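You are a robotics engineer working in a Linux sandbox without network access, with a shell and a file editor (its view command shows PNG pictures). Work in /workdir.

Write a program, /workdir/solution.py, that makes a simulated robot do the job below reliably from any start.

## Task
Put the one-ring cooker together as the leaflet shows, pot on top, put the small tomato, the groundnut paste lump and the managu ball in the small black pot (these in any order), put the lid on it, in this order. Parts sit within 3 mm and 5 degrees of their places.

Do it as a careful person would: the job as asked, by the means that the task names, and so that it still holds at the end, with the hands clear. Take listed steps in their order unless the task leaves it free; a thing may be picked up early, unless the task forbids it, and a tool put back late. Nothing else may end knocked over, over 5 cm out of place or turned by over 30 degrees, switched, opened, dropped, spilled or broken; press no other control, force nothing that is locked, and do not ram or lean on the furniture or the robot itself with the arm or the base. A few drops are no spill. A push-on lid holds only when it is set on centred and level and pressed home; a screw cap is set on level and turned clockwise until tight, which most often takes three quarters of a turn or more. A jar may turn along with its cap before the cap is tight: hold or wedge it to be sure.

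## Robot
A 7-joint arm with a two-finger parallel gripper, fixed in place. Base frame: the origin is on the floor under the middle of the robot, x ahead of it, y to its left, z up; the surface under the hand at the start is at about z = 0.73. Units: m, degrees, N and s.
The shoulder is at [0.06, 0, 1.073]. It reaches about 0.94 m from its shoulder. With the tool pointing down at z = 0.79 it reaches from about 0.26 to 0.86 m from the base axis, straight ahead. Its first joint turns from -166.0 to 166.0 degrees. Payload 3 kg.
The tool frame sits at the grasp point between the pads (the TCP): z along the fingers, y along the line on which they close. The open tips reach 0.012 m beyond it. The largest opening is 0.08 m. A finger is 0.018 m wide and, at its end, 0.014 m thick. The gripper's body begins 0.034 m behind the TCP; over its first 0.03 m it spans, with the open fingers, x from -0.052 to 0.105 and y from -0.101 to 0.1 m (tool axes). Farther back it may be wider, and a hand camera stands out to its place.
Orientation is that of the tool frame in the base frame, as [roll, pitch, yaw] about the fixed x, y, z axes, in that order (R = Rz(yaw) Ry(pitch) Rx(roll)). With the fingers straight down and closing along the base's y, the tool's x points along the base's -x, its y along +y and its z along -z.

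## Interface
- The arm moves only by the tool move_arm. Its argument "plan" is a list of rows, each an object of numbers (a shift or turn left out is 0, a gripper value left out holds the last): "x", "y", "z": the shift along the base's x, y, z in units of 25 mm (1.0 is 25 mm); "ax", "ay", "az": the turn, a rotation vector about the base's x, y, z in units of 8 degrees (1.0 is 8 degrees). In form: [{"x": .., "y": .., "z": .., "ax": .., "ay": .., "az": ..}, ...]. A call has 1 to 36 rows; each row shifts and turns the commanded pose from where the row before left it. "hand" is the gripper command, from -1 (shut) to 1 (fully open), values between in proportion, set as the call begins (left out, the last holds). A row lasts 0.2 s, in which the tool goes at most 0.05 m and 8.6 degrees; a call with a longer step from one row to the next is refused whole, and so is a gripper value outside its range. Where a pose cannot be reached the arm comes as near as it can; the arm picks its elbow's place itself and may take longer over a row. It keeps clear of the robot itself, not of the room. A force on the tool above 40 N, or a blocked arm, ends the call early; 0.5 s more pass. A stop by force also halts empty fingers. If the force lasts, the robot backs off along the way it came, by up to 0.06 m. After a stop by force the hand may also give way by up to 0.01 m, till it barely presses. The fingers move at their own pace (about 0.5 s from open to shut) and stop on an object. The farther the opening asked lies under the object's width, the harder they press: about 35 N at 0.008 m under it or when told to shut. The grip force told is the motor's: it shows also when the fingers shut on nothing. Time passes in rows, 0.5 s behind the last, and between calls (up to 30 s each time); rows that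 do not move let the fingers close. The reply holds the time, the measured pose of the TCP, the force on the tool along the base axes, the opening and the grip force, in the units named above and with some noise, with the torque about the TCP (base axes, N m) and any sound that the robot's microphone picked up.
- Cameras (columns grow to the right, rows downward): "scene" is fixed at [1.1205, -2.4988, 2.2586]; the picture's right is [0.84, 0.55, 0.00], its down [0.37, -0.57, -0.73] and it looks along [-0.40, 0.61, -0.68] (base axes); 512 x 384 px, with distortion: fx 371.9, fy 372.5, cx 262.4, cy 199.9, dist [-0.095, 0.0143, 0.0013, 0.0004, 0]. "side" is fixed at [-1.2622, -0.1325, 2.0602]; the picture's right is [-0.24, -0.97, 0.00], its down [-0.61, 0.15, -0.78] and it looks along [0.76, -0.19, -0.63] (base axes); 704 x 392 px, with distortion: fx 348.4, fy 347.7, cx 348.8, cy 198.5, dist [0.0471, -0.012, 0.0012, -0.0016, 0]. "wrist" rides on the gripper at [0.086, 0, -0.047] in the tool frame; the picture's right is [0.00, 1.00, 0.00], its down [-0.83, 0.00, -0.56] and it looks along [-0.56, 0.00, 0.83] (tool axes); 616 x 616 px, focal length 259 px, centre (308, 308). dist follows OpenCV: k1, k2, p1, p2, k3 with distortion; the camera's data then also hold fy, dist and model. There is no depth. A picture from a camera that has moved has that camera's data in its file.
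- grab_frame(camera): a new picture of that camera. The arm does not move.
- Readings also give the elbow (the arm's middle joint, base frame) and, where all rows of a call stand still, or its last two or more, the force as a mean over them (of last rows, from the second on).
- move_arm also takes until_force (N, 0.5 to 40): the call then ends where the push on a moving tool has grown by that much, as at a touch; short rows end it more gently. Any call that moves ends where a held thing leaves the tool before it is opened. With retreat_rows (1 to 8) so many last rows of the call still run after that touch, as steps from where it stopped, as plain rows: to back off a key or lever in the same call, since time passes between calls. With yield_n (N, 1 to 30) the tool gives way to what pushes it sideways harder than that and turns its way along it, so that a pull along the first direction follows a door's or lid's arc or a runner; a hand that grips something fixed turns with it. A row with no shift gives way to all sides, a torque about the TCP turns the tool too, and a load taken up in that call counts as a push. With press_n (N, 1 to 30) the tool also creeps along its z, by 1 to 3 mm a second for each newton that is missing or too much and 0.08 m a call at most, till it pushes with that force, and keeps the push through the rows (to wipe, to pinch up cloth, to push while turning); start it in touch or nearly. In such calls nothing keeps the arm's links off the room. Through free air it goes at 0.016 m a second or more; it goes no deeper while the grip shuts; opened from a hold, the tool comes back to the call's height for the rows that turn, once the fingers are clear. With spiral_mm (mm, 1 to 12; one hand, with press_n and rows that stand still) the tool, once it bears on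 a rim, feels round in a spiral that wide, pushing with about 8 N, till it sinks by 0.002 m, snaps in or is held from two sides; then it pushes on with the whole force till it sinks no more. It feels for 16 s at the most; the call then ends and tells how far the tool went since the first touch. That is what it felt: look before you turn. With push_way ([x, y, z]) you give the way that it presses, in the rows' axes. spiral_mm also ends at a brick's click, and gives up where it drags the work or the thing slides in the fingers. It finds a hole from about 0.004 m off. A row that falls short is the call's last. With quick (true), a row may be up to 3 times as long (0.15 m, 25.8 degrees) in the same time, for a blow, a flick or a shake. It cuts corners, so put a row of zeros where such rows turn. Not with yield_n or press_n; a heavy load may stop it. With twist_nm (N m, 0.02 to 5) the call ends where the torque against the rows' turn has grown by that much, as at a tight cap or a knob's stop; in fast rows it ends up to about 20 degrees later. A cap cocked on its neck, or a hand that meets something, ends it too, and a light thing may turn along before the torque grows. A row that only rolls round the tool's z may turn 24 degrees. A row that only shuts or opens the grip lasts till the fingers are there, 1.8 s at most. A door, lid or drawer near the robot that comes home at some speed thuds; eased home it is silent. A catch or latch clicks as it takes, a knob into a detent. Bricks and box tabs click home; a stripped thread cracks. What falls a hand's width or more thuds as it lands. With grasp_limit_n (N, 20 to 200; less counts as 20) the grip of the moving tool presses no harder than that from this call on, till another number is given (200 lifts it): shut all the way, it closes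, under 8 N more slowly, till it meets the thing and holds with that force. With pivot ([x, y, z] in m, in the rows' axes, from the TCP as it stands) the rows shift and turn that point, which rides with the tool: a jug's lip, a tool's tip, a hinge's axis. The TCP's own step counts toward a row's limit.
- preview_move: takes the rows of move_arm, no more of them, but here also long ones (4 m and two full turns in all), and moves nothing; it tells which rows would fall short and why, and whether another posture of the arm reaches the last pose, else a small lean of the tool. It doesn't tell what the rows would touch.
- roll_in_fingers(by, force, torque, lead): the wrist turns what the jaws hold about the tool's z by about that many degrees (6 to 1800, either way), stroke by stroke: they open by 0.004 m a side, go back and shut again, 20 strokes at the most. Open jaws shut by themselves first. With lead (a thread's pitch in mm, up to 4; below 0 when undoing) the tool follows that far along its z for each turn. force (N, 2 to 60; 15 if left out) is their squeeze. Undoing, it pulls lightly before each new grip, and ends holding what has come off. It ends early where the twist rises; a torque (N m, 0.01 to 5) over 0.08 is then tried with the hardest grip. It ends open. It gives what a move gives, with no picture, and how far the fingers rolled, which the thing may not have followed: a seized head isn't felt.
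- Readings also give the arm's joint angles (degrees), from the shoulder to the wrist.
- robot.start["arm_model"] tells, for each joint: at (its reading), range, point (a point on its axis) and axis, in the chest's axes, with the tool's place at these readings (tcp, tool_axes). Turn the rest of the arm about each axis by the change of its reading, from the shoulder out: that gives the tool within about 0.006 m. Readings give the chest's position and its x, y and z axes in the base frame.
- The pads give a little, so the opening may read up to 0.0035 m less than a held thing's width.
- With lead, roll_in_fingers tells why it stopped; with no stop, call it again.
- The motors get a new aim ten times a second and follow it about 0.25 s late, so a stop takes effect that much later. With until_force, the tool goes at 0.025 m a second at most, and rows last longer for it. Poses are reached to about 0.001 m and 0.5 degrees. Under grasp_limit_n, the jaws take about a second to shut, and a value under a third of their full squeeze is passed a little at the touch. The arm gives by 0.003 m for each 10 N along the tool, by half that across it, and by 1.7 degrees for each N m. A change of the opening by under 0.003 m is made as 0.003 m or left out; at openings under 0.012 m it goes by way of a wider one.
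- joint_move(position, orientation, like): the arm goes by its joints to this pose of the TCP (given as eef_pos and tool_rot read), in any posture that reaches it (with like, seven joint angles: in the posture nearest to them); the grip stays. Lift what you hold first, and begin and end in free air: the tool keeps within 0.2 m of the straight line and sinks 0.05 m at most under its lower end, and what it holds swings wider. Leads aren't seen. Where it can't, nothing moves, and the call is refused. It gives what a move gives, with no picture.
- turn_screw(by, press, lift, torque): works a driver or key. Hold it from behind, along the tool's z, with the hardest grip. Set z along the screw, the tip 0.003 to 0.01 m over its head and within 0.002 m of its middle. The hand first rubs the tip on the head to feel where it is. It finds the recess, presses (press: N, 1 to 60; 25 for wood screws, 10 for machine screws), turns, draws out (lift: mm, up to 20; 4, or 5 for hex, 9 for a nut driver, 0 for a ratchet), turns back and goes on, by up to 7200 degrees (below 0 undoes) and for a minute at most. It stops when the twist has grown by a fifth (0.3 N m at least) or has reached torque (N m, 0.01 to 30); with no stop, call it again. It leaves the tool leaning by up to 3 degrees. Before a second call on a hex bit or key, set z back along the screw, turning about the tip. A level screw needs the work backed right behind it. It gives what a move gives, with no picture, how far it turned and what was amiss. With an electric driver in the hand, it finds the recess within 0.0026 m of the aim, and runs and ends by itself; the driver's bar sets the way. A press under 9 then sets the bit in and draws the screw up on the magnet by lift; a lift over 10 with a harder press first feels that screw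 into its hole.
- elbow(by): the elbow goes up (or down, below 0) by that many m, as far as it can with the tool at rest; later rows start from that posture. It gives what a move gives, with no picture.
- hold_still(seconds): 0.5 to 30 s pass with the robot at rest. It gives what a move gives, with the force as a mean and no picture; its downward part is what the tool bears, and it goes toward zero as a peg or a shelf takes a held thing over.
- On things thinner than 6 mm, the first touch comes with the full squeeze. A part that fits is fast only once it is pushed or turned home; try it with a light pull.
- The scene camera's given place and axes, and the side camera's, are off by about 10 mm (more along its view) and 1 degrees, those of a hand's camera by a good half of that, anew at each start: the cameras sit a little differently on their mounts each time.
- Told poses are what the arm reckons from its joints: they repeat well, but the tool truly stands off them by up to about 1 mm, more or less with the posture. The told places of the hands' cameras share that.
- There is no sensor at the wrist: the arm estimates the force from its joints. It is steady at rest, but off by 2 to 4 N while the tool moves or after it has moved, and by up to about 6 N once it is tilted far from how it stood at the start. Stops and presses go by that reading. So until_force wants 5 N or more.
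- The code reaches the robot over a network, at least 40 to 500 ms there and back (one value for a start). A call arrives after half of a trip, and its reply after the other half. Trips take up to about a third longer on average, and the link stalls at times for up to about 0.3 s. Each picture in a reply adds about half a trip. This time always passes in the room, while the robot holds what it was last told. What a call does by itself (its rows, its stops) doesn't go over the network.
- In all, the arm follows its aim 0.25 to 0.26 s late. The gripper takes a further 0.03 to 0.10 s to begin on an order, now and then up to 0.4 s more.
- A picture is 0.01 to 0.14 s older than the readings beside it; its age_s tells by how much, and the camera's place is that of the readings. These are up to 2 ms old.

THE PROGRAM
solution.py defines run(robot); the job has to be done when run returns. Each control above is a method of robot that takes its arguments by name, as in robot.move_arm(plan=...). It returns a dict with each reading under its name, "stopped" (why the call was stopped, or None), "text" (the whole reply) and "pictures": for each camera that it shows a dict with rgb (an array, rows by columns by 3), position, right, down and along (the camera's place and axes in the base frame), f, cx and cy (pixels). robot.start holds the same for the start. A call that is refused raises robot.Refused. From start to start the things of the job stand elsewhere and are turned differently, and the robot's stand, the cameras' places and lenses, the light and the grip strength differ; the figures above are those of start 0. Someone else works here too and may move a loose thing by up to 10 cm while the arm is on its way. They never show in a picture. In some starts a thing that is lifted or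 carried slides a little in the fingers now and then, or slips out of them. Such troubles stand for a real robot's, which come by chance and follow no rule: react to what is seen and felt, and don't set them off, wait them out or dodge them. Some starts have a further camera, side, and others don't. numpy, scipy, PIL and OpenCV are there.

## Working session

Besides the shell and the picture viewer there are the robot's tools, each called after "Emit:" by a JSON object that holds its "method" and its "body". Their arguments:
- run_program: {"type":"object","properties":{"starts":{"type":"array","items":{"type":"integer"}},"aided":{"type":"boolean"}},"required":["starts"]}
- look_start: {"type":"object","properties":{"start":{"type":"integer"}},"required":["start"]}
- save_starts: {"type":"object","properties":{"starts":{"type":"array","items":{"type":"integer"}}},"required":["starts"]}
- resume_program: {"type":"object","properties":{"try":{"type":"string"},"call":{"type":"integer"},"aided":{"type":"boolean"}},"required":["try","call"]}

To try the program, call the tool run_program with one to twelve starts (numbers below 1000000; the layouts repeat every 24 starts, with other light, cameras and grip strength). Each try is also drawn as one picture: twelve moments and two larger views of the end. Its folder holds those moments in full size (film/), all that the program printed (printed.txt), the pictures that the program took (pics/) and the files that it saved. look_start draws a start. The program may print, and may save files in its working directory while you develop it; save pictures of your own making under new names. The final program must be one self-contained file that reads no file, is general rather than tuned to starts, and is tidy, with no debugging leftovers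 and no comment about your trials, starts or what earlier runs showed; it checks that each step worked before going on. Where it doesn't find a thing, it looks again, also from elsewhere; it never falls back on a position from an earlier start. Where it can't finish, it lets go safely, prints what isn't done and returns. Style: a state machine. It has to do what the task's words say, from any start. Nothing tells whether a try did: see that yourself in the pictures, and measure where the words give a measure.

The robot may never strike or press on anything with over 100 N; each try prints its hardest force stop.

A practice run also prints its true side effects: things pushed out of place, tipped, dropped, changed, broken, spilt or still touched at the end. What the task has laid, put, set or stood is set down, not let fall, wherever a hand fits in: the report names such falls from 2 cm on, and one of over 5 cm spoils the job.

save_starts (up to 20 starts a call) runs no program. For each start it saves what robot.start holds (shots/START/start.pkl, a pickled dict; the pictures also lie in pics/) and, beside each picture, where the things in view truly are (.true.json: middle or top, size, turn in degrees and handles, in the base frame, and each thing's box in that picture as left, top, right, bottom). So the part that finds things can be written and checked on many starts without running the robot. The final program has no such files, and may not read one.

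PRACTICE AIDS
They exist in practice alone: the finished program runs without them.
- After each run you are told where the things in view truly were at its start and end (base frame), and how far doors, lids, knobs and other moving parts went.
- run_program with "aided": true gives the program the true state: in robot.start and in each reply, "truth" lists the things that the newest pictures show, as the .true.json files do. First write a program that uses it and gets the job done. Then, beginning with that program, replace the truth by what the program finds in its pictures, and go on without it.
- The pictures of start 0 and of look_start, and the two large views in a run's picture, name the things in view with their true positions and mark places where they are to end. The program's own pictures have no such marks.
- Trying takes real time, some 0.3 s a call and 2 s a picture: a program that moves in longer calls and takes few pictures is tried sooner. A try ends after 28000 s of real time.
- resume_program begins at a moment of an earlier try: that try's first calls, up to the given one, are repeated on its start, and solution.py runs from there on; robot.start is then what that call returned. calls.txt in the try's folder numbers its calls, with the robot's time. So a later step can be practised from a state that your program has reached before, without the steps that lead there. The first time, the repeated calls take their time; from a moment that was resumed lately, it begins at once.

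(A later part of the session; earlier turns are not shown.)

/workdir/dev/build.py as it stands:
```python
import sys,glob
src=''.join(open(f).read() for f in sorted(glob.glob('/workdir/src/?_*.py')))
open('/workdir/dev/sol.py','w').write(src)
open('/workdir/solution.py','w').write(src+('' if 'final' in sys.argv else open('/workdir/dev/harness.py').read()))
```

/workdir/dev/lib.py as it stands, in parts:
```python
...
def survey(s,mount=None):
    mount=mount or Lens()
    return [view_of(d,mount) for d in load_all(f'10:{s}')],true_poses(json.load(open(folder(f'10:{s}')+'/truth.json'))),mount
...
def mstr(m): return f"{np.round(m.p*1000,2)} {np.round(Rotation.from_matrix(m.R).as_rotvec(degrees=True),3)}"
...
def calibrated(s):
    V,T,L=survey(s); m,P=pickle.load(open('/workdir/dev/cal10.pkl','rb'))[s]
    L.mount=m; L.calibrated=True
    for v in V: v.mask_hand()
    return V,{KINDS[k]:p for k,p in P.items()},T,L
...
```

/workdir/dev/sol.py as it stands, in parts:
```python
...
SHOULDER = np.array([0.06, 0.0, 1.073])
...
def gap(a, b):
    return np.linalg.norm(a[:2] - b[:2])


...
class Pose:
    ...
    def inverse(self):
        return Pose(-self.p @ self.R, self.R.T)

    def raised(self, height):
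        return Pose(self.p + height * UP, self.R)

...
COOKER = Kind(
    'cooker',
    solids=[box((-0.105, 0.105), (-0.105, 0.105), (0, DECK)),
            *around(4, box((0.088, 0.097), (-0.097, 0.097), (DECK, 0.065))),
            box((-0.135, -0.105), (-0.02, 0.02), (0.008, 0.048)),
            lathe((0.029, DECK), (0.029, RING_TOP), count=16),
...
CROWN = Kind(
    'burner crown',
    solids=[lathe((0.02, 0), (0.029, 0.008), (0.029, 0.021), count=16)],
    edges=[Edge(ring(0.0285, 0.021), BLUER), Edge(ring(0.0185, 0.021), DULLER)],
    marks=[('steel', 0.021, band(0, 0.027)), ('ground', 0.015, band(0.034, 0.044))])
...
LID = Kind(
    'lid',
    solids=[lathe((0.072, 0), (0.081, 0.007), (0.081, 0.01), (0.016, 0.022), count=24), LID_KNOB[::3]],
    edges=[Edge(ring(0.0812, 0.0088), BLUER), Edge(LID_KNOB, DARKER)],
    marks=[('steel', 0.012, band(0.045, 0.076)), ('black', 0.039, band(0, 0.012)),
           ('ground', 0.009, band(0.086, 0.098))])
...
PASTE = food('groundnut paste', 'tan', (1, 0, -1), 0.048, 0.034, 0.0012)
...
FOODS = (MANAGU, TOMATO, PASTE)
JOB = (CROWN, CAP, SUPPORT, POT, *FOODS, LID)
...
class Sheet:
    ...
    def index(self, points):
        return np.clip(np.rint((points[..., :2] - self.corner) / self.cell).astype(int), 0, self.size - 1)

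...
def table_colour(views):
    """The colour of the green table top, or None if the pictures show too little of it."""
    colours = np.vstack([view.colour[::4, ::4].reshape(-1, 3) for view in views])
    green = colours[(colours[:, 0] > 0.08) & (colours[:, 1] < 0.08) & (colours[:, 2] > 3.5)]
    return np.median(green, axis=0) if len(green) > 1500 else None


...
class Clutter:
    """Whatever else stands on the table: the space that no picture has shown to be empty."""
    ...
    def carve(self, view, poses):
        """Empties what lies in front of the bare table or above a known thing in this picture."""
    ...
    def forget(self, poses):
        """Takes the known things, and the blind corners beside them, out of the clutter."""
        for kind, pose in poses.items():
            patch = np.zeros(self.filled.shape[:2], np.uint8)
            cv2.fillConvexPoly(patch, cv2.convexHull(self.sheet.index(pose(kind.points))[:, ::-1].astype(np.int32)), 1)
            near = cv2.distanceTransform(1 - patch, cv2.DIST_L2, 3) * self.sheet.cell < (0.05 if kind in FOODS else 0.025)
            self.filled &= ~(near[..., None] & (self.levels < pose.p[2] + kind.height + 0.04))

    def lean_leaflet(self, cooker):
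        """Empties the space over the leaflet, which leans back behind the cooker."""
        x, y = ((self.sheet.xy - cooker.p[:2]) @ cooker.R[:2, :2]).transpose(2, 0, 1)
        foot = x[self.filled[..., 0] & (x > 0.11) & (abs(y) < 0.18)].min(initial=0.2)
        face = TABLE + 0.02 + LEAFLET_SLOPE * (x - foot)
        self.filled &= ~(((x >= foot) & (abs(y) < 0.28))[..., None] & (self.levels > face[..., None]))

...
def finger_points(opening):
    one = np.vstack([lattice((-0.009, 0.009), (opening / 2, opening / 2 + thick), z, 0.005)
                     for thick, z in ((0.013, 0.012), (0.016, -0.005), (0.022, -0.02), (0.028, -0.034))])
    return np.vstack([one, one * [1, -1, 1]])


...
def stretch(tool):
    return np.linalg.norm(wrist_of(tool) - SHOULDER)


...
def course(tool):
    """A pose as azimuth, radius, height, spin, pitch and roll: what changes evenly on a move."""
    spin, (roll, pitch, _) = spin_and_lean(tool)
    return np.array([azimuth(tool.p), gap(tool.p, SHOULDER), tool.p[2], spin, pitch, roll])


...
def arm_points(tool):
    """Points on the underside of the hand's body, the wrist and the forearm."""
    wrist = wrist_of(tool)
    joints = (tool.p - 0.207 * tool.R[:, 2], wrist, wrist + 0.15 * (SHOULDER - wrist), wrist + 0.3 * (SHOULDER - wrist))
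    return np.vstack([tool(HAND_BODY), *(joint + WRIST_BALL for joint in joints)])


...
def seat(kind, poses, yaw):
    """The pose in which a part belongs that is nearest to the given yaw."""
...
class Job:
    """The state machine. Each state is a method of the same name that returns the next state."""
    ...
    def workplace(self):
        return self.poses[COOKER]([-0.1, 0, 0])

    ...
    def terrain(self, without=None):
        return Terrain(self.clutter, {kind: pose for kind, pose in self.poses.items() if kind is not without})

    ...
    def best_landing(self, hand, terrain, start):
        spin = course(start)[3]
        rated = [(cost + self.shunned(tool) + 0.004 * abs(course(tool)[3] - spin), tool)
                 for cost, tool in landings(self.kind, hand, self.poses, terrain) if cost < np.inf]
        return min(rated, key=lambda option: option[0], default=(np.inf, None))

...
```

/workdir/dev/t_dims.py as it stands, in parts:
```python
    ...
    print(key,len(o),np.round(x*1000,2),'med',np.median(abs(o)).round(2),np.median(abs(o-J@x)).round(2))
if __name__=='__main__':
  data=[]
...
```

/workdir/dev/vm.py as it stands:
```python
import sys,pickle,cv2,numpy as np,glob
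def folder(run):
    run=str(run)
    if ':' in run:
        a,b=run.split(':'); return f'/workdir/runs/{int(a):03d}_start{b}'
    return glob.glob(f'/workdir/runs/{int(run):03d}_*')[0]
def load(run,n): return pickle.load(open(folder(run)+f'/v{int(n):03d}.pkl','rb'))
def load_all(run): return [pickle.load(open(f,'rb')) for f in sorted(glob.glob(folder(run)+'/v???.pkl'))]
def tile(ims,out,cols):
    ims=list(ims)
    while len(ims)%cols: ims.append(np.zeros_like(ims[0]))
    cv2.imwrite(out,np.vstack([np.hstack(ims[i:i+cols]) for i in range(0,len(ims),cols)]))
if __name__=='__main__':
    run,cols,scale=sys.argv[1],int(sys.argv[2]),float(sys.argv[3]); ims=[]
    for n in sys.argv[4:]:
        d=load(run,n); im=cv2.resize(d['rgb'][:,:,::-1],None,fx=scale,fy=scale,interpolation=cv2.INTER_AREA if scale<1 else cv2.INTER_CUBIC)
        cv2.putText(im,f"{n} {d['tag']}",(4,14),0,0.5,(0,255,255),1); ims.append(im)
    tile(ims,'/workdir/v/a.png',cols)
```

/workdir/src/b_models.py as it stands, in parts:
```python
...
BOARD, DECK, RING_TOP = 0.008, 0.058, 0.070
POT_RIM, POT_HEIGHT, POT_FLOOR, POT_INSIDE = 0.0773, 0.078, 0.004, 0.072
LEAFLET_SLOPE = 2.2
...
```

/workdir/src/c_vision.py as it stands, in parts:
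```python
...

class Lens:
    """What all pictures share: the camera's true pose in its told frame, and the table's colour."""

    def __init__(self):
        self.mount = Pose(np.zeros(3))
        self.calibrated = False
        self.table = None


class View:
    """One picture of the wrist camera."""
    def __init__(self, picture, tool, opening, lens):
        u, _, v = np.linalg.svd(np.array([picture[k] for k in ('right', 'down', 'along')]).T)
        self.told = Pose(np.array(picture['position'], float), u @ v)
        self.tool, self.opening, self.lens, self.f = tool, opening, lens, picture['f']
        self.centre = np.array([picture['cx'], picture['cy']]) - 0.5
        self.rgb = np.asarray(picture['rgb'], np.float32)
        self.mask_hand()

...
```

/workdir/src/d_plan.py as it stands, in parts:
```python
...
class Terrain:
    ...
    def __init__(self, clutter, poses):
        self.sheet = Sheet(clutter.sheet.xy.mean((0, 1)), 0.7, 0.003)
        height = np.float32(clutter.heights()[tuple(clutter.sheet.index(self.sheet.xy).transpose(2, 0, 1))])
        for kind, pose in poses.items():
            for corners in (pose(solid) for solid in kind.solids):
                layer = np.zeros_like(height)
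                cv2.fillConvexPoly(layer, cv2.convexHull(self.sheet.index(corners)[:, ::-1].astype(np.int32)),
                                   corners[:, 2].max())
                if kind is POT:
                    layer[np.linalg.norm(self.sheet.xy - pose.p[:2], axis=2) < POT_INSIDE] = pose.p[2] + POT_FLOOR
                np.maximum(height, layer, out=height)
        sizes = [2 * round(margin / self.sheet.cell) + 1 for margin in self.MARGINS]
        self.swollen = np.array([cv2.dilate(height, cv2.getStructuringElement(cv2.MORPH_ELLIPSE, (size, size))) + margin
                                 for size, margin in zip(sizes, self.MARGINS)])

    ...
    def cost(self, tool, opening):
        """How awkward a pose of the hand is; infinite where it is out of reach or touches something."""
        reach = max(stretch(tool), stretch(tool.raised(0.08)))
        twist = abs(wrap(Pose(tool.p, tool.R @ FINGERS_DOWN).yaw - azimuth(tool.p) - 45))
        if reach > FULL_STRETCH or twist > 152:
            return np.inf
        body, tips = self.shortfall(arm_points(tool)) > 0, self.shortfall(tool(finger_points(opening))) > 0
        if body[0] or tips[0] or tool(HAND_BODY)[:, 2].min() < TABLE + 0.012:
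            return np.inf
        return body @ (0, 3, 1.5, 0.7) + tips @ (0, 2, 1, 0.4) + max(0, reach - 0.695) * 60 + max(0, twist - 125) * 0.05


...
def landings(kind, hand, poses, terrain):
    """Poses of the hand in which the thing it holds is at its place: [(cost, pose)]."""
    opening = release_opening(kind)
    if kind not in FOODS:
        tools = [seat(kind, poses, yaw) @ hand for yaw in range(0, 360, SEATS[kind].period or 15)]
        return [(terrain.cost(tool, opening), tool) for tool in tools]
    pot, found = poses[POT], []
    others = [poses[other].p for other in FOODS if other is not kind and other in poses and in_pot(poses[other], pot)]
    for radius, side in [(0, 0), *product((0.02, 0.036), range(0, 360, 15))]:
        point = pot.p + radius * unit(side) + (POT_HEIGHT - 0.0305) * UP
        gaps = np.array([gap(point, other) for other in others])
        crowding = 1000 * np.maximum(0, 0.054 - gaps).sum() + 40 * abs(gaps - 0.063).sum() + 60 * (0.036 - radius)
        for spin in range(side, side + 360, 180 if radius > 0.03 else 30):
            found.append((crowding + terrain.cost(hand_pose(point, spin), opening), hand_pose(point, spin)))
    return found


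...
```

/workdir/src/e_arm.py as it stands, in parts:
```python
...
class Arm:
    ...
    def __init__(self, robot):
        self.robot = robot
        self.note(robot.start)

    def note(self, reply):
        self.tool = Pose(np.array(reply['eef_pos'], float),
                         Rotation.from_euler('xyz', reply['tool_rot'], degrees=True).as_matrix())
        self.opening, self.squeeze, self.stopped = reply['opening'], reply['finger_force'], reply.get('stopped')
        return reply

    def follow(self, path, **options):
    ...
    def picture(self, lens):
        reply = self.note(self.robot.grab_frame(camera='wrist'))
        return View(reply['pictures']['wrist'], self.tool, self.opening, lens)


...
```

View /workdir/v/a.png

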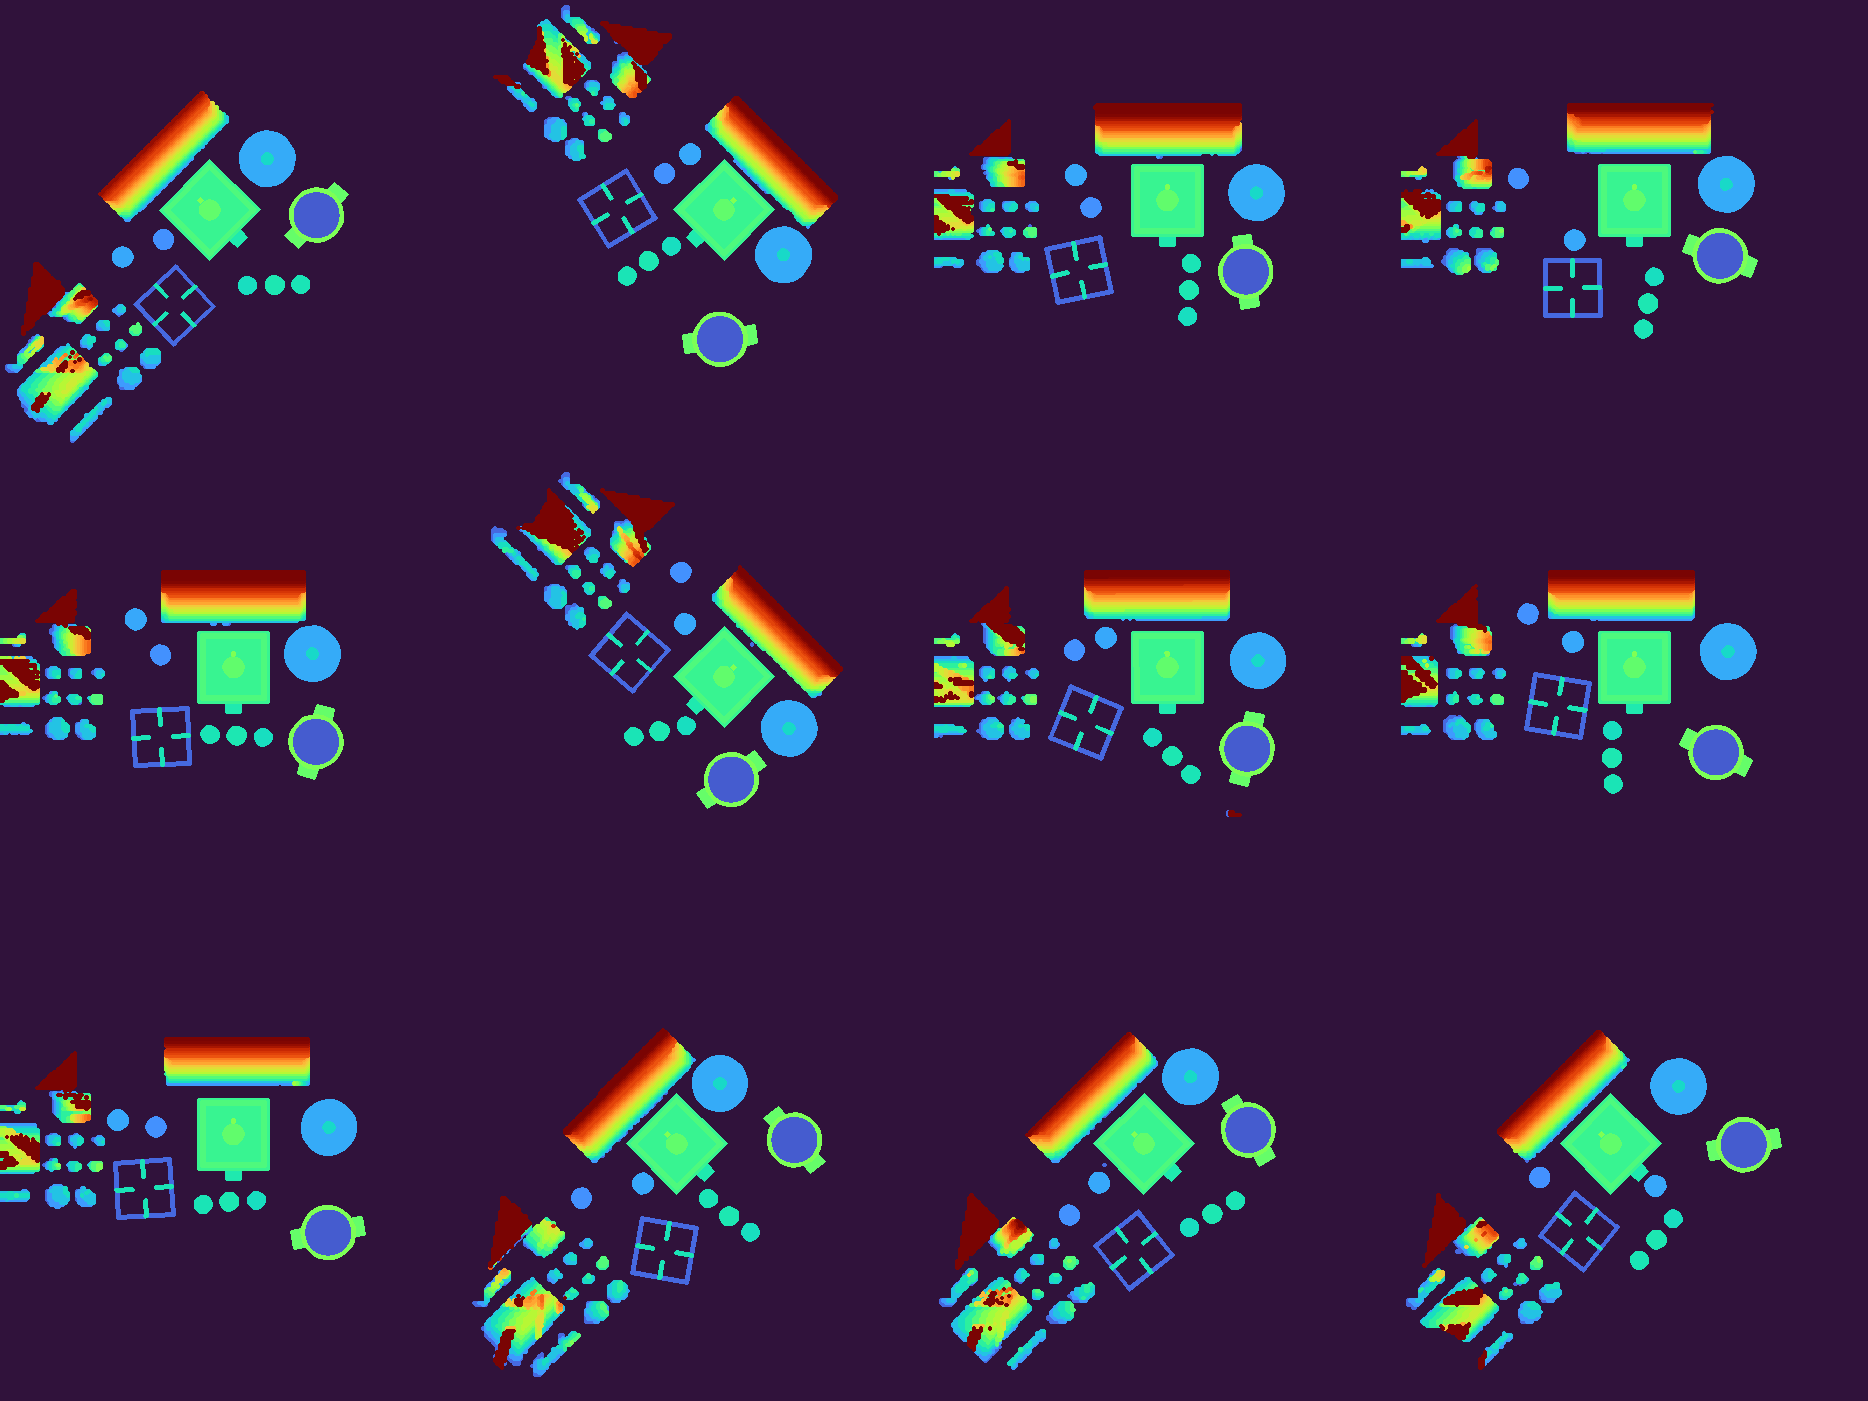

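```bash
cd /workdir/dev; cat > t_why.py <<'EOF'
from lib import *
class Fake:
    Refused=RuntimeError
    start=dict(eef_pos=[.5,0,1.1],tool_rot=[180,0,180],opening=.08,finger_force=0)
def job(s,upto):
    V,P,T,L=calibrated(s); V=[v for v in V if v.tag in('near','far','close')]; L.table=table_colour(V)
    j=Job(Fake()); j.lens=L; j.poses=dict(P); j.clutter=Clutter(j.workplace())
    for v in V: j.clutter.carve(v,P)
    j.clutter.forget(P); j.clutter.lean_leaflet(P[COOKER])
    for k in JOB[:JOB.index(upto)]:
        if k in FOODS: j.poses.pop(k)
        else: j.poses[k]=seat(k,j.poses,0)
    j.kind=upto; return j
def why(j,n=8):
    k=j.kind; te=j.terrain(k); c=j.poses[COOKER]; R=[]
    print(k.name,'in cooker frame',c.inverse()(j.poses[k].p).round(3),'radius',round(gap(j.poses[k].p,SHOULDER),3))
    for w in j.ways[k]:
        t=j.poses[k]@w.hand; cs=course(t); re=max(stretch(t),stretch(t.raised(.08)))
        if re>0.72 or not -115<cs[3]-cs[0]<205: continue
        pts=np.vstack([arm_points(t),t(finger_points(w.opening))]); i,jj=te.sheet.index(pts).T
        d=te.swollen[0,i,jj]-pts[:,2]; m=d.argmax()
        R.append((d[m],(d>0).sum(),f"s{cs[3]-cs[0]:.0f} p{cs[4]:.0f} r{cs[5]:.0f} reach{re:.3f} pt{t.inverse()(pts[m]).round(3)} at{c.inverse()(pts[m]).round(3)} land{j.best_landing(w.hand,te,t)[0] if d[m]<0 else 0:.1f}"))
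    for r in sorted(R)[:n]: print('  ',round(r[0],4),r[1],r[2])
if __name__=='__main__':
    for s,k in ((61,CROWN),(65,PASTE),(66,LID)): why(job(s,k))
EOF
python3 t_why.py
```

```text
burner crown in cooker frame [ 0.089  0.184 -0.   ] radius 0.861
   0.0154 19 s196 p22 r-3 reach0.719 pt[-0.034  0.072 -0.045] at[0.096 0.098 0.053] land0.0
   0.0206 28 s176 p22 r-3 reach0.720 pt[-0.022  0.082 -0.034] at[0.084 0.097 0.047] land0.0
   0.0223 15 s196 p29 r-3 reach0.706 pt[-0.052  0.051 -0.055] at[0.064 0.099 0.046] land0.0
   0.0239 25 s186 p22 r-3 reach0.718 pt[ 0.105  0.045 -0.034] at[0.181 0.191 0.093] land0.0
   0.024 23 s156 p29 r-3 reach0.715 pt[-0.022  0.091 -0.034] at[0.051 0.094 0.044] land0.0
   0.0245 24 s166 p29 r-3 reach0.709 pt[-0.022  0.082 -0.034] at[0.066 0.099 0.043] land0.0
   0.0245 25 s176 p29 r-3 reach0.706 pt[-0.022  0.082 -0.034] at[0.081 0.096 0.043] land0.0
   0.0245 21 s186 p29 r-3 reach0.705 pt[-0.022  0.082 -0.034] at[0.097 0.096 0.043] land0.0
groundnut paste in cooker frame [-0.199 -0.069  0.008] radius 0.492
   -0.7467 0 s43 p0 r0 reach0.417 pt[-0.009  0.044  0.012] at[-0.222 -0.031  0.02 ] land7.6
   -0.7467 0 s33 p0 r0 reach0.417 pt[-0.009  0.043  0.012] at[-0.216 -0.028  0.02 ] land7.6
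   -0.7467 0 s23 p0 r0 reach0.417 pt[-0.009  0.044  0.012] at[-0.208 -0.025  0.02 ] land7.6
   -0.7467 0 s13 p0 r0 reach0.417 pt[-0.009  0.044  0.012] at[-0.2   -0.024  0.02 ] land7.6
   -0.7467 0 s3 p0 r0 reach0.417 pt[-0.009  0.044  0.012] at[-0.193 -0.025  0.02 ] land7.6
   -0.7467 0 s-7 p0 r0 reach0.417 pt[-0.009  0.043  0.012] at[-0.185 -0.027  0.02 ] land7.6
   -0.7455 0 s43 p-8 r0 reach0.400 pt[0.009 0.044 0.012] at[-0.235 -0.043  0.019] land7.6
   -0.7455 0 s33 p-8 r0 reach0.397 pt[0.009 0.043 0.012] at[-0.23  -0.037  0.019] land7.6
lid in cooker frame [ 0.037 -0.219  0.   ] radius 0.866
   -0.7495 0 s202 p43 r-0 reach0.695 pt[-0.009 -0.039  0.012] at[ 0.036 -0.18   0.023] land0.1
   -0.7495 0 s202 p36 r-0 reach0.701 pt[-0.009 -0.039  0.012] at[ 0.035 -0.18   0.023] land0.1
   -0.7495 0 s202 p29 r-0 reach0.711 pt[-0.009 -0.039  0.012] at[ 0.034 -0.18   0.023] land0.1
   0.0135 3 s162 p29 r0 reach0.710 pt[-0.042 -0.042 -0.17 ] at[-0.026 -0.106  0.165] land0.0
   0.0398 5 s151 p29 r0 reach0.715 pt[-0.042 -0.042 -0.14 ] at[ 0.004 -0.109  0.139] land0.0
   0.0608 8 s151 p36 r0 reach0.705 pt[-0.055 -0.023 -0.14 ] at[-0.025 -0.103  0.118] land0.0
   0.0635 9 s141 p36 r0 reach0.713 pt[-0.06  0.   -0.14] at[-0.026 -0.101  0.115] land0.0
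   0.0806 10 s161 p36 r0 reach0.700 pt[-0.034 -0.072 -0.1  ] at[ 0.019 -0.106  0.098] land0.0
```

```bash
cd /workdir/dev; cat layouts.py | head -40; ls ../shots/5 ../shots/5/pics; python3 - <<'EOF'
import json,glob
for s in range(24):
    T={}
    for f in glob.glob(f'/workdir/shots/{s}/pics/*.true.json'):
        d=json.load(open(f))
        for t in (d['things'] if isinstance(d,dict) else d): T[t['name']]=t
    need=['one-ring cooker','burner crown','little burner cap','square pan support','small black pot','steel pot lid','small tomato','groundnut paste lump','managu ball','leaflet','mill spindle']
    print(s,len(T),[n for n in need if n not in T])
EOF
```

```text
import json,glob,numpy as np,cv2,sys
sys.path.insert(0,'/workdir/dev')
from vm import tile
def truths(s):
    T={}
    for f in glob.glob(f'/workdir/shots/{s}/pics/*.true.json')+glob.glob(f'/workdir/shots/{s}/*.true.json'):
        J=json.load(open(f))
        J=J if isinstance(J,list) else J.get('things',J)
        for t in J: T[t['name']]=t
    return T
if __name__=='__main__':
  ims=[]
  for s in range(24):
    T=truths(s); T.update(truths(s+24))
    c=T.get('one-ring cooker')
    if not c: print(s,'no cooker',list(T)); continue
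    h=np.radians(c['yaw']+90); R=np.array([[np.cos(h),np.sin(h)],[-np.sin(h),np.cos(h)]])
    im=np.full((330,460,3),255,np.uint8)
    def px(p): q=R@(np.array(p[:2])-c['centre'][:2]); return (230-q[1]*330,110-q[0]*330)
    for n,t in T.items():
        if 'centre' not in t: continue
        a=np.radians(t['yaw']); U=np.array([[np.cos(a),-np.sin(a)],[np.sin(a),np.cos(a)]])
        P=[px(np.array(t['centre'][:2])+U@(np.array(t['size'][:2])/2*k)) for k in ((1,1),(1,-1),(-1,-1),(-1,1))]
        col={'burner crown':(255,0,0),'little burner cap':(0,0,255),'square pan support':(0,150,0),'small black pot':(0,0,0),'steel pot lid':(255,150,0)}.get(n,(160,160,160))
        if t['foot_top_z'][1]>0.83: col=(200,0,200)
        cv2.polylines(im,[np.int32(P)],True,col,1)
    cv2.circle(im,np.int32(px([0.06,0])),4,(0,0,0),-1)
    cv2.putText(im,f"{s} h{c['yaw']+90:.0f}",(4,14),0,0.5,(0,0,0),1); cv2.rectangle(im,(0,0),(459,329),(0,0,0))
    ims.append(im)
  tile(ims,'/workdir/v/a.png',4)
../shots/5:
pics
start.pkl

../shots/5/pics:
000_scene.json
000_scene.png
000_scene.true.json
000_side.json
000_side.png
000_side.true.json
000_wrist.json
000_wrist.png
000_wrist.true.json
0 11 ['leaflet', 'mill spindle']
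1 9 ['one-ring cooker', 'leaflet', 'mill spindle']
2 12 ['leaflet', 'mill spindle']
3 16 ['one-ring cooker', 'leaflet', 'mill spindle']
4 10 ['leaflet', 'mill spindle']
5 12 ['one-ring cooker', 'leaflet', 'mill spindle']
6 10 ['one-ring cooker', 'leaflet', 'mill spindle']
7 10 ['one-ring cooker', 'leaflet', 'mill spindle']
8 10 ['one-ring cooker', 'leaflet', 'mill spindle']
9 10 ['one-ring cooker', 'leaflet', 'mill spindle']
10 12 ['one-ring cooker', 'leaflet', 'mill spindle']
11 10 ['one-ring cooker', 'leaflet', 'mill spindle']
12 15 ['leaflet', 'mill spindle']
13 9 ['one-ring cooker', 'leaflet', 'mill spindle']
14 16 ['one-ring cooker', 'leaflet', 'mill spindle']
15 12 ['one-ring cooker', 'leaflet', 'mill spindle']
16 11 ['one-ring cooker', 'leaflet', 'mill spindle']
17 8 ['one-ring cooker', 'leaflet', 'mill spindle']
18 13 ['one-ring cooker', 'leaflet', 'mill spindle']
19 16 ['one-ring cooker', 'leaflet', 'mill spindle']
20 11 ['leaflet', 'mill spindle']
21 10 ['one-ring cooker', 'leaflet', 'mill spindle']
22 11 ['leaflet', 'mill spindle']
23 10 ['leaflet', 'mill spindle']
```

```bash
cd /workdir; python3 - <<'EOF'
p='/workdir/src/d_plan.py'; s=open(p).read()
s=s.replace("layer[np.linalg.norm(self.sheet.xy - pose.p[:2], axis=2) < POT_INSIDE]","layer[np.linalg.norm(self.sheet.xy - pose.p[:2], axis=2) < POT_MOUTH]")
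s=s.replace("twist > 152","twist > 158")
s=s.replace("product((0.02, 0.036), range(0, 360, 15))","product((0.02, 0.033), range(0, 360, 10))")
s=s.replace("40 * abs(gaps - 0.063).sum() + 60 * (0.036 - radius)","100 * abs(gaps - 0.057).sum() + 300 * (0.033 - radius)")
open(p,'w').write(s)
p='/workdir/src/b_models.py'; s=open(p).read()
s=s.replace("POT_RIM, POT_HEIGHT, POT_FLOOR, POT_INSIDE = 0.0773, 0.078, 0.004, 0.072","POT_RIM, POT_MOUTH, POT_HEIGHT, POT_FLOOR = 0.0773, 0.075, 0.078, 0.004")
open(p,'w').write(s)
p='/workdir/src/c_vision.py'; s=open(p).read()
s=s.replace("< POT_INSIDE","< POT_MOUTH - 0.003")
open(p,'w').write(s)
EOF
cd dev && python3 t_plan.py | cut -c1-400; python3 build.py; grep -n POT_INSIDE ../solution.py
```

```text
48 1.8 crown s163 p43 r3 c3.2>s197 c3.5 (0.1) | r cap s105 p36 r-0 c1.6>s112 c3.4 (0.2) | pport s63 p0 r0 c0.0>s89 c1.4 (0.1) | pot s164 p-0 r0 c0.0>s136 c0.0 (0.1) |  ball s47 p0 r0 c0.0>s49 c8.6 (0.5) | omato s164 p-0 r0 c0.0>s167 c7.5 (0.4) | paste s80 p0 r-0 c0.0>s105 c8.7 (0.4) | lid s57 p-8 r0 c0.0>s37 c0.0 (0.1)
49 1.6 crown s115 p22 r0 c0.7>s171 c1.6 (0.3) | r cap s-74 p0 r0 c0.7>s-54 c3.4 (1.2) | pport s49 p0 r0 c0.0>s87 c1.5 (0.1) | pot s28 p-0 r0 c0.0>s-53 c0.2 (0.1) |  ball s-16 p0 r0 c0.0>s-15 c8.6 (0.5) | omato s91 p0 r0 c0.0>s15 c7.6 (0.4) | paste s-14 p0 r-0 c0.0>s-81 c13.3 (0.4) | lid s159 p0 r-0 c0.0>s146 c0.0 (0.1)
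51 1.5 crown s-20 p-8 r0 c0.5>s-48 c1.6 (0.7) | r cap s125 p-0 r0 c0.0>s142 c3.4 (1.3) | pport s-14 p-0 r-0 c0.0>s2 c1.4 (0.1) | pot s3 p0 r-0 c0.0>s55 c0.3 (0.1) |  ball s-31 p0 r0 c0.0>s-40 c8.6 (0.5) | omato s7 p0 r0 c0.0>s2 c7.1 (0.4) | paste s-79 p-0 r0 c0.0>s74 c9.8 (0.4) | lid s-49 p-0 r0 c0.0>s-68 c0.0 (0.3)
53 1.6 crown s155 p8 r0 c2.2>s132 c1.6 (0.4) | r cap s181 p29 r-3 c3.9>s161 c3.6 (0.1) | pport s-21 p-0 r0 c0.0>s2 c1.4 (0.1) | pot s141 p0 r0 c0.0>s136 c0.1 (0.0) |  ball s-3 p-0 r-0 c0.0>s-9 c8.6 (0.5) | omato s107 p-0 r0 c0.0>s114 c6.7 (0.4) | paste s-2 p-0 r-0 c0.0>s50 c6.9 (0.4) | lid s163 p29 r0 c0.0>s141 c0.0 (0.1)
57 1.5 crown s163 p43 r-3 c1.6>s166 c4.2 (0.1) | r cap s-72 p0 r0 c0.0>s-58 c3.4 (1.2) | pport s75 p0 r0 c0.0>s95 c1.4 (0.1) | pot s147 p-0 r0 c0.0>s55 c0.3 (0.1) |  ball s50 p-8 r0 c0.7>s49 c8.6 (0.5) | omato s-39 p0 r0 c0.0>s-66 c6.8 (0.4) | paste s-0 p0 r0 c0.0>s-9 c6.6 (0.4) | lid s167 p0 r-0 c0.0>s157 c0.0 (0.2)
58 1.5 crown s-81 p-8 r-0 c0.1>s0 c1.7 (0.4) | r cap s168 p36 r-0 c1.8>s160 c3.5 (0.2) | pport s-13 p0 r0 c0.0>s5 c1.4 (0.1) | pot s58 p0 r0 c0.0>s-49 c0.3 (0.1) |  ball s-28 p0 r0 c0.0>s-31 c8.6 (0.5) | omato s77 p0 r0 c0.0>s19 c7.1 (0.4) | paste s6 p0 r-0 c0.0>s83 c9.2 (0.4) | lid s-15 p-8 r0 c0.0>s-35 c0.0 (0.1)
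61 1.4 crown NONE | r cap s168 p36 r-0 c0.9>s145 c3.6 (0.3) | pport s-58 p-0 r0 c0.0>s-14 c1.5 (0.1) | pot s14 p0 r-0 c2.2>s-95 c1.1 (0.0) |  ball s23 p0 r0 c0.0>s37 c8.6 (0.5) | omato s-72 p-8 r0 c0.0>s-14 c7.1 (0.4) | paste s-50 p0 r-0 c0.0>s-77 c7.0 (0.3) | lid s121 p0 r-0 c0.0>s105 c0.0 (0.3)
62 1.5 crown s121 p36 r0 c2.2>s140 c1.4 (0.2) | r cap s169 p43 r-3 c4.2>s165 c3.5 (0.1) | pport s-22 p-0 r-0 c0.0>s11 c1.4 (0.1) | pot s67 p-0 r0 c0.0>s63 c0.1 (0.0) |  ball s8 p0 r-0 c0.0>s9 c8.6 (0.5) | omato s120 p-0 r0 c0.0>s128 c8.7 (0.4) | paste s7 p0 r-0 c0.0>s72 c6.9 (0.4) | lid s170 p22 r0 c0.0>s150 c0.0 (0.1)
65 1.5 crown s164 p22 r3 c3.3>s158 c3.5 (0.2) | r cap s153 p8 r-0 c0.0>s163 c3.4 (1.1) | pport s-32 p0 r0 c0.0>s-7 c1.4 (0.1) | pot s89 p0 r0 c0.0>s48 c0.0 (0.0) |  ball s123 p8 r0 c0.7>s121 c8.6 (0.5) | omato s-66 p0 r0 c0.0>s-6 c7.1 (0.4) | paste s-7 p0 r0 c0.0>s56 c9.2 (0.3) | lid s82 p0 r0 c0.0>s53 c0.0 (0.3)
66 1.5 crown s-90 p-8 r-0 c1.2>s20 c1.8 (0.5) | r cap s175 p36 r-0 c1.4>s159 c3.6 (0.2) | pport s24 p0 r0 c0.0>s10 c1.5 (0.1) | pot s69 p0 r-0 c0.0>s144 c0.4 (0.0) |  ball s-23 p0 r0 c0.0>s-27 c8.6 (0.5) | omato s-5 p0 r-0 c0.0>s-63 c7.7 (0.4) | paste s-80 p-0 r-0 c0.0>s43 c10.6 (0.3) | lid s202 p43 r-0 c3.8>s164 c0.1 (0.1)
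67 1.5 crown s112 p29 r0 c0.7>s167 c1.6 (0.3) | r cap s39 p-15 r0 c0.3>s57 c3.4 (1.0) | pport s-31 p0 r0 c0.0>s2 c1.4 (0.1) | pot s48 p0 r-0 c0.0>s136 c0.4 (0.0) |  ball s78 p-0 r0 c0.0>s75 c8.6 (0.5) | omato s-72 p0 r-0 c0.0>s-71 c7.3 (0.4) | paste s69 p-0 r-0 c0.0>s7 c13.3 (0.4) | lid s163 p22 r-0 c0.4>s152 c0.0 (0.1)
71 1.4 crown s168 p22 r0 c0.7>s182 c2.1 (0.4) | r cap s149 p36 r-0 c0.7>s157 c3.4 (0.2) | pport s73 p-0 r-0 c0.0>s89 c1.4 (0.1) | pot s134 p-0 r0 c0.0>s136 c0.1 (0.0) |  ball s-74 p0 r0 c0.0>s-65 c8.6 (0.5) | omato s7 p0 r-0 c0.0>s59 c6.7 (0.4) | paste s-74 p-0 r0 c0.0>s-12 c8.3 (0.3) | lid s156 p8 r-0 c0.0>s137 c0.0 (0.2)
```

Emit:
{"method": "run_program", "body": {"starts": [75], "aided": true}}

```text
start 75: the program ran to its end; ended at 5 s after 3 calls; force stops 0; side effects: none; picture: runs/011_start75/film.png
truly, at the start (base frame, m): burner crown middle [0.825, 0.255, 0.74], turned 168.0 degrees; little burner cap middle [0.728, 0.209, 0.737], turned -28.0 degrees; square pan support middle [0.539, 0.245, 0.753], turned 12.0 degrees; small black pot middle [0.536, -0.255, 0.769], turned -173.0 degrees; small tomato middle [0.56, -0.091, 0.757], turned -73.0 degrees; groundnut paste lump middle [0.4, -0.082, 0.755], turned 177.0 degrees; managu ball middle [0.481, -0.086, 0.758], turned 177.0 degrees; steel pot lid middle [0.771, -0.287, 0.75], turned -91.0 degrees; upper burr middle [0.565, 0.415, 0.74], turned -90.0 degrees; crank grip middle [0.655, 0.39, 0.758], turned -90.0 degrees; lower burr middle [0.565, 0.505, 0.737], turned -90.0 degrees; prep board middle [0.48, -0.087, 0.734], turned 177.0 degrees; spacer collar middle [0.655, 0.455, 0.745], turned -90.0 degrees
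truly, at the end (base frame, m): burner crown middle [0.825, 0.255, 0.74], turned 168.0 degrees; little burner cap middle [0.728, 0.209, 0.737], turned -28.0 degrees; square pan support middle [0.539, 0.245, 0.753], turned 12.0 degrees; small black pot middle [0.536, -0.255, 0.769], turned -173.0 degrees; small tomato middle [0.56, -0.091, 0.757], turned -73.0 degrees; groundnut paste lump middle [0.4, -0.082, 0.755], turned 177.0 degrees; managu ball middle [0.481, -0.086, 0.758], turned 177.0 degrees; steel pot lid middle [0.771, -0.287, 0.75], turned -91.0 degrees; upper burr middle [0.565, 0.415, 0.74], turned -90.0 degrees; crank grip middle [0.655, 0.39, 0.758], turned -90.0 degrees
CRASH
done 0 calls 3 {}
```

```bash
cd /workdir; cat runs/011_start75/log.txt
```

```text
  #1 2.2s n6 {'hand': 1.0} [0.3893, 0.2308, 1.1198] s-35 p0.0 r0.0 w0.0799 g0.1 F[0.3, 1.0, -0.5] J[34, -28, 1, 139, 0, 68, 35]  
  #2 4.5s n8  [0.4289, 0.2587, 1.1197] s-0 p-0.1 r0.3 w0.0799 g0.1 F[1.2, 0.3, -0.9] J[39, -19, -4, 132, -2, 67, 1]  
  #3 PIC
Traceback (most recent call last):
  File "solution.py", line 1326, in run
    try: job.run()
         ~~~~~~~^^
  File "solution.py", line 879, in run
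    state = getattr(self, state.name.lower())()
  File "solution.py", line 1306, in g
    t=time.process_time(); r=f(self,*a,**kw); after(self,a,r,time.process_time()-t); return r
                             ~^^^^^^^^^^^^^^
  File "solution.py", line 894, in find_cooker
    views.append(self.arm.picture(self.lens))
                 ~~~~~~~~~~~~~~~~^^^^^^^^^^^
  File "solution.py", line 828, in picture
    reply = self.note(self.robot.grab_frame(camera='wrist'))
  File "solution.py", line 780, in note
    self.tool = Pose(np.array(reply['eef_pos'], float),
                              ~~~~~^^^^^^^^^^^
KeyError: 'eef_pos'
```

```bash
cd /workdir; python3 - <<'EOF'
import pickle
R=pickle.load(open('runs/011_start75/rec.pkl','rb'))
for n,d in R: print(n,list(d),{k:list(v) for k,v in d['pictures'].items()}); print('  ',d.get('text','')[:600].replace('\n',' | '))
EOF
cd dev; python3 - <<'EOF'
from lib import *
V,T,L=survey(48)
for v in V:
    m=v.tool.inverse()@v.told; print(mstr(m))
EOF
```

```text
start ['stopped', 'text', 'time_s', 'eef_pos', 'tool_rot', 'force', 'moment', 'opening', 'finger_force', 'joint angles', 'elbow', 'chest position', 'chest axes', 'truth', 'pictures'] {'scene': ['position', 'right', 'down', 'along', 'f', 'cx', 'cy', 'fy', 'dist', 'model', 'age_s'], 'wrist': ['position', 'right', 'down', 'along', 'f', 'cx', 'cy', 'age_s'], 'side': ['position', 'right', 'down', 'along', 'f', 'cx', 'cy', 'fy', 'dist', 'model', 'age_s']}
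   time_s: 0.0 | eef_pos: [0.3901, 0.2313, 1.005] | tool_rot: [-180.0, 0.0, 179.9] | force: [0.0, 0.0, 0.0] | moment: [0.0, 0.0, 0.0] | opening: 0.0799 | finger_force: 0.2 | joint angles: [34.9, -20.0, 0.1, 150.4, 0.1, 49.7, 35.0] | elbow: [0.035, -0.0169, 1.398] | chest position: [-0.0001, 0.0, 1.073] | chest axes: [[1.0, 0.0, 0.0], [0.0, 1.0, 0.0], [0.0, 0.0, 1.0]]
move_arm ['stopped', 'text', 'time_s', 'eef_pos', 'tool_rot', 'force', 'mean force', 'moment', 'opening', 'finger_force', 'joint angles', 'elbow', "joints allow a turn about the tool's z of", 'chest position', 'chest axes', 'truth', 'pictures'] {}
   time_s: 2.2 | eef_pos: [0.3893, 0.2308, 1.1198] | tool_rot: [-180.0, 0.0, 179.9] | force: [0.3, 1.0, -0.5] | mean force: [0.25, 0.79, -0.56] | moment: [-0.09, -0.06, 0.07] | opening: 0.0799 | finger_force: 0.1 | joint angles: [34.1, -27.5, 0.8, 139.1, 0.4, 68.5, 34.8] | elbow: [-0.0008, -0.04, 1.3909] | joints allow a turn about the tool's z of: [90.0, -300.0] | chest position: [-0.0001, 0.0, 1.073] | chest axes: [[1.0, 0.0, 0.0], [0.0, 1.0, 0.0], [0.0, 0.0, 1.0]]
move_arm ['stopped', 'text', 'time_s', 'eef_pos', 'tool_rot', 'force', 'mean force', 'moment', 'opening', 'finger_force', 'joint angles', 'elbow', "joints allow a turn about the tool's z of", 'chest position', 'chest axes', 'truth', 'pictures'] {}
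   time_s: 4.5 | eef_pos: [0.4289, 0.2587, 1.1197] | tool_rot: [-179.7, 0.1, -145.1] | force: [1.2, 0.3, -0.9] | mean force: [0.9, 0.28, -0.86] | moment: [-0.2, 0.06, 0.23] | opening: 0.0799 | finger_force: 0.1 | joint angles: [39.1, -18.9, -3.6, 131.5, -1.6, 67.3, 1.4] | elbow: [0.0449, -0.0191, 1.399] | joints allow a turn about the tool's z of: [120.0, -220.0] | chest position: [-0.0001, 0.0, 1.073] | chest axes: [[1.0, 0.0, 0.0], [0.0, 1.0, 0.0], [0.0, 0.0, 1.0]]
grab_frame ['stopped', 'text', 'taken', 'truth', 'pictures'] {'wrist': ['position', 'right', 'down', 'along', 'f', 'cx', 'cy', 'age_s']}
   taken
[ 85.45   1.27 -46.95] [-26.764 -27.118  87.319]
[ 86.54   0.43 -47.  ] [-26.85  -26.753  87.196]
[ 85.64  -0.53 -47.35] [-26.944 -26.75   87.222]
[ 86.9    0.15 -46.5 ] [-26.841 -27.012  86.978]
[ 86.64   0.25 -47.15] [-26.811 -26.864  87.13 ]
[ 86.32   0.48 -46.9 ] [-26.876 -26.817  87.119]
[ 85.36   0.32 -47.1 ] [-26.847 -26.851  87.092]
[ 85.54  -0.17 -47.  ] [-26.623 -26.91   87.281]
[ 85.32  -0.33 -46.69] [-26.779 -26.752  87.346]
[ 85.39   0.24 -47.22] [-26.855 -26.57   87.291]
[ 85.39  -0.39 -47.03] [-26.782 -26.849  87.097]
[ 85.4    0.13 -47.09] [-26.701 -26.823  87.031]
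[ 85.24   0.37 -47.2 ] [-26.842 -26.859  86.955]
[ 86.39  -0.39 -47.45] [-26.829 -26.726  86.932]
```

```bash
cd /workdir; python3 - <<'EOF'
p='/workdir/src/e_arm.py'; s=open(p).read()
s=s.replace('''        self.note(robot.start)

''','''        self.note(robot.start)
        self.tool_in_camera = camera_pose(robot.start['pictures']['wrist']).inverse() @ self.tool

''')
s=s.replace('''        self.opening, self.squeeze, self.stopped = reply['opening'], reply['finger_force'], reply.get('stopped')
        return reply
''','''        self.opening, self.squeeze, self.stopped = reply['opening'], reply['finger_force'], reply['stopped']
''')
s=s.replace('''        reply = self.note(self.robot.grab_frame(camera='wrist'))
        return View(reply['pictures']['wrist'], self.tool, self.opening, lens)
''','''        picture = self.robot.grab_frame(camera='wrist')['pictures']['wrist']
        self.tool = camera_pose(picture) @ self.tool_in_camera
        return View(picture, self.tool, self.opening, lens)
''')
open(p,'w').write(s)
p='/workdir/src/c_vision.py'; s=open(p).read()
s=s.replace('''        u, _, v = np.linalg.svd(np.array([picture[k] for k in ('right', 'down', 'along')]).T)
        self.told = Pose(np.array(picture['position'], float), u @ v)
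''','''        self.told = camera_pose(picture)
''')
s=s.replace('''class Lens:''','''def camera_pose(picture):
    u, _, v = np.linalg.svd(np.array([picture[k] for k in ('right', 'down', 'along')]).T)
    return Pose(np.array(picture['position'], float), u @ v)


class Lens:''')
open(p,'w').write(s)
for p in ('/workdir/dev/t_plan.py','/workdir/dev/t_why.py'):
    s=open(p).read()
    s=s.replace("finger_force=0)","finger_force=0,stopped=None,pictures={'wrist':dict(position=[0,0,0],right=[1,0,0],down=[0,1,0],along=[0,0,1])})")
    open(p,'w').write(s)
EOF
python3 dev/build.py
```

```text
(no output)
```

Emit:
{"method": "run_program", "body": {"starts": [75], "aided": true}}

```text
start 75: the program ran to its end; ended at 291 s after 176 calls; force stops 0; side effects: none; picture: runs/012_start75/film.png
truly, at the start (base frame, m): burner crown middle [0.825, 0.255, 0.74], turned 168.0 degrees; little burner cap middle [0.728, 0.209, 0.737], turned -28.0 degrees; square pan support middle [0.539, 0.245, 0.753], turned 12.0 degrees; small black pot middle [0.536, -0.255, 0.769], turned -173.0 degrees; small tomato middle [0.56, -0.091, 0.757], turned -73.0 degrees; groundnut paste lump middle [0.4, -0.082, 0.755], turned 177.0 degrees; managu ball middle [0.481, -0.086, 0.758], turned 177.0 degrees; steel pot lid middle [0.771, -0.287, 0.75], turned -91.0 degrees; upper burr middle [0.565, 0.415, 0.74], turned -90.0 degrees; crank grip middle [0.655, 0.39, 0.758], turned -90.0 degrees; lower burr middle [0.565, 0.505, 0.737], turned -90.0 degrees; prep board middle [0.48, -0.087, 0.734], turned 177.0 degrees; spacer collar middle [0.655, 0.455, 0.745], turned -90.0 degrees
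truly, at the end (base frame, m): burner crown middle [0.751, -0.02, 0.802], turned -137.0 degrees; little burner cap middle [0.728, 0.21, 0.737], turned -28.0 degrees; square pan support middle [0.539, 0.245, 0.753], turned 12.0 degrees; small black pot middle [0.536, -0.255, 0.769], turned -173.0 degrees; small tomato middle [0.56, -0.091, 0.757], turned -73.0 degrees; groundnut paste lump middle [0.4, -0.082, 0.755], turned 177.0 degrees; managu ball middle [0.481, -0.086, 0.758], turned 177.0 degrees; steel pot lid middle [0.771, -0.287, 0.75], turned -91.0 degrees; prep board middle [0.48, -0.087, 0.734], turned 177.0 degrees
done 1 calls 176 {'CARRY:burner cap': 10, 'RECOVER:burner cap': 9}
```

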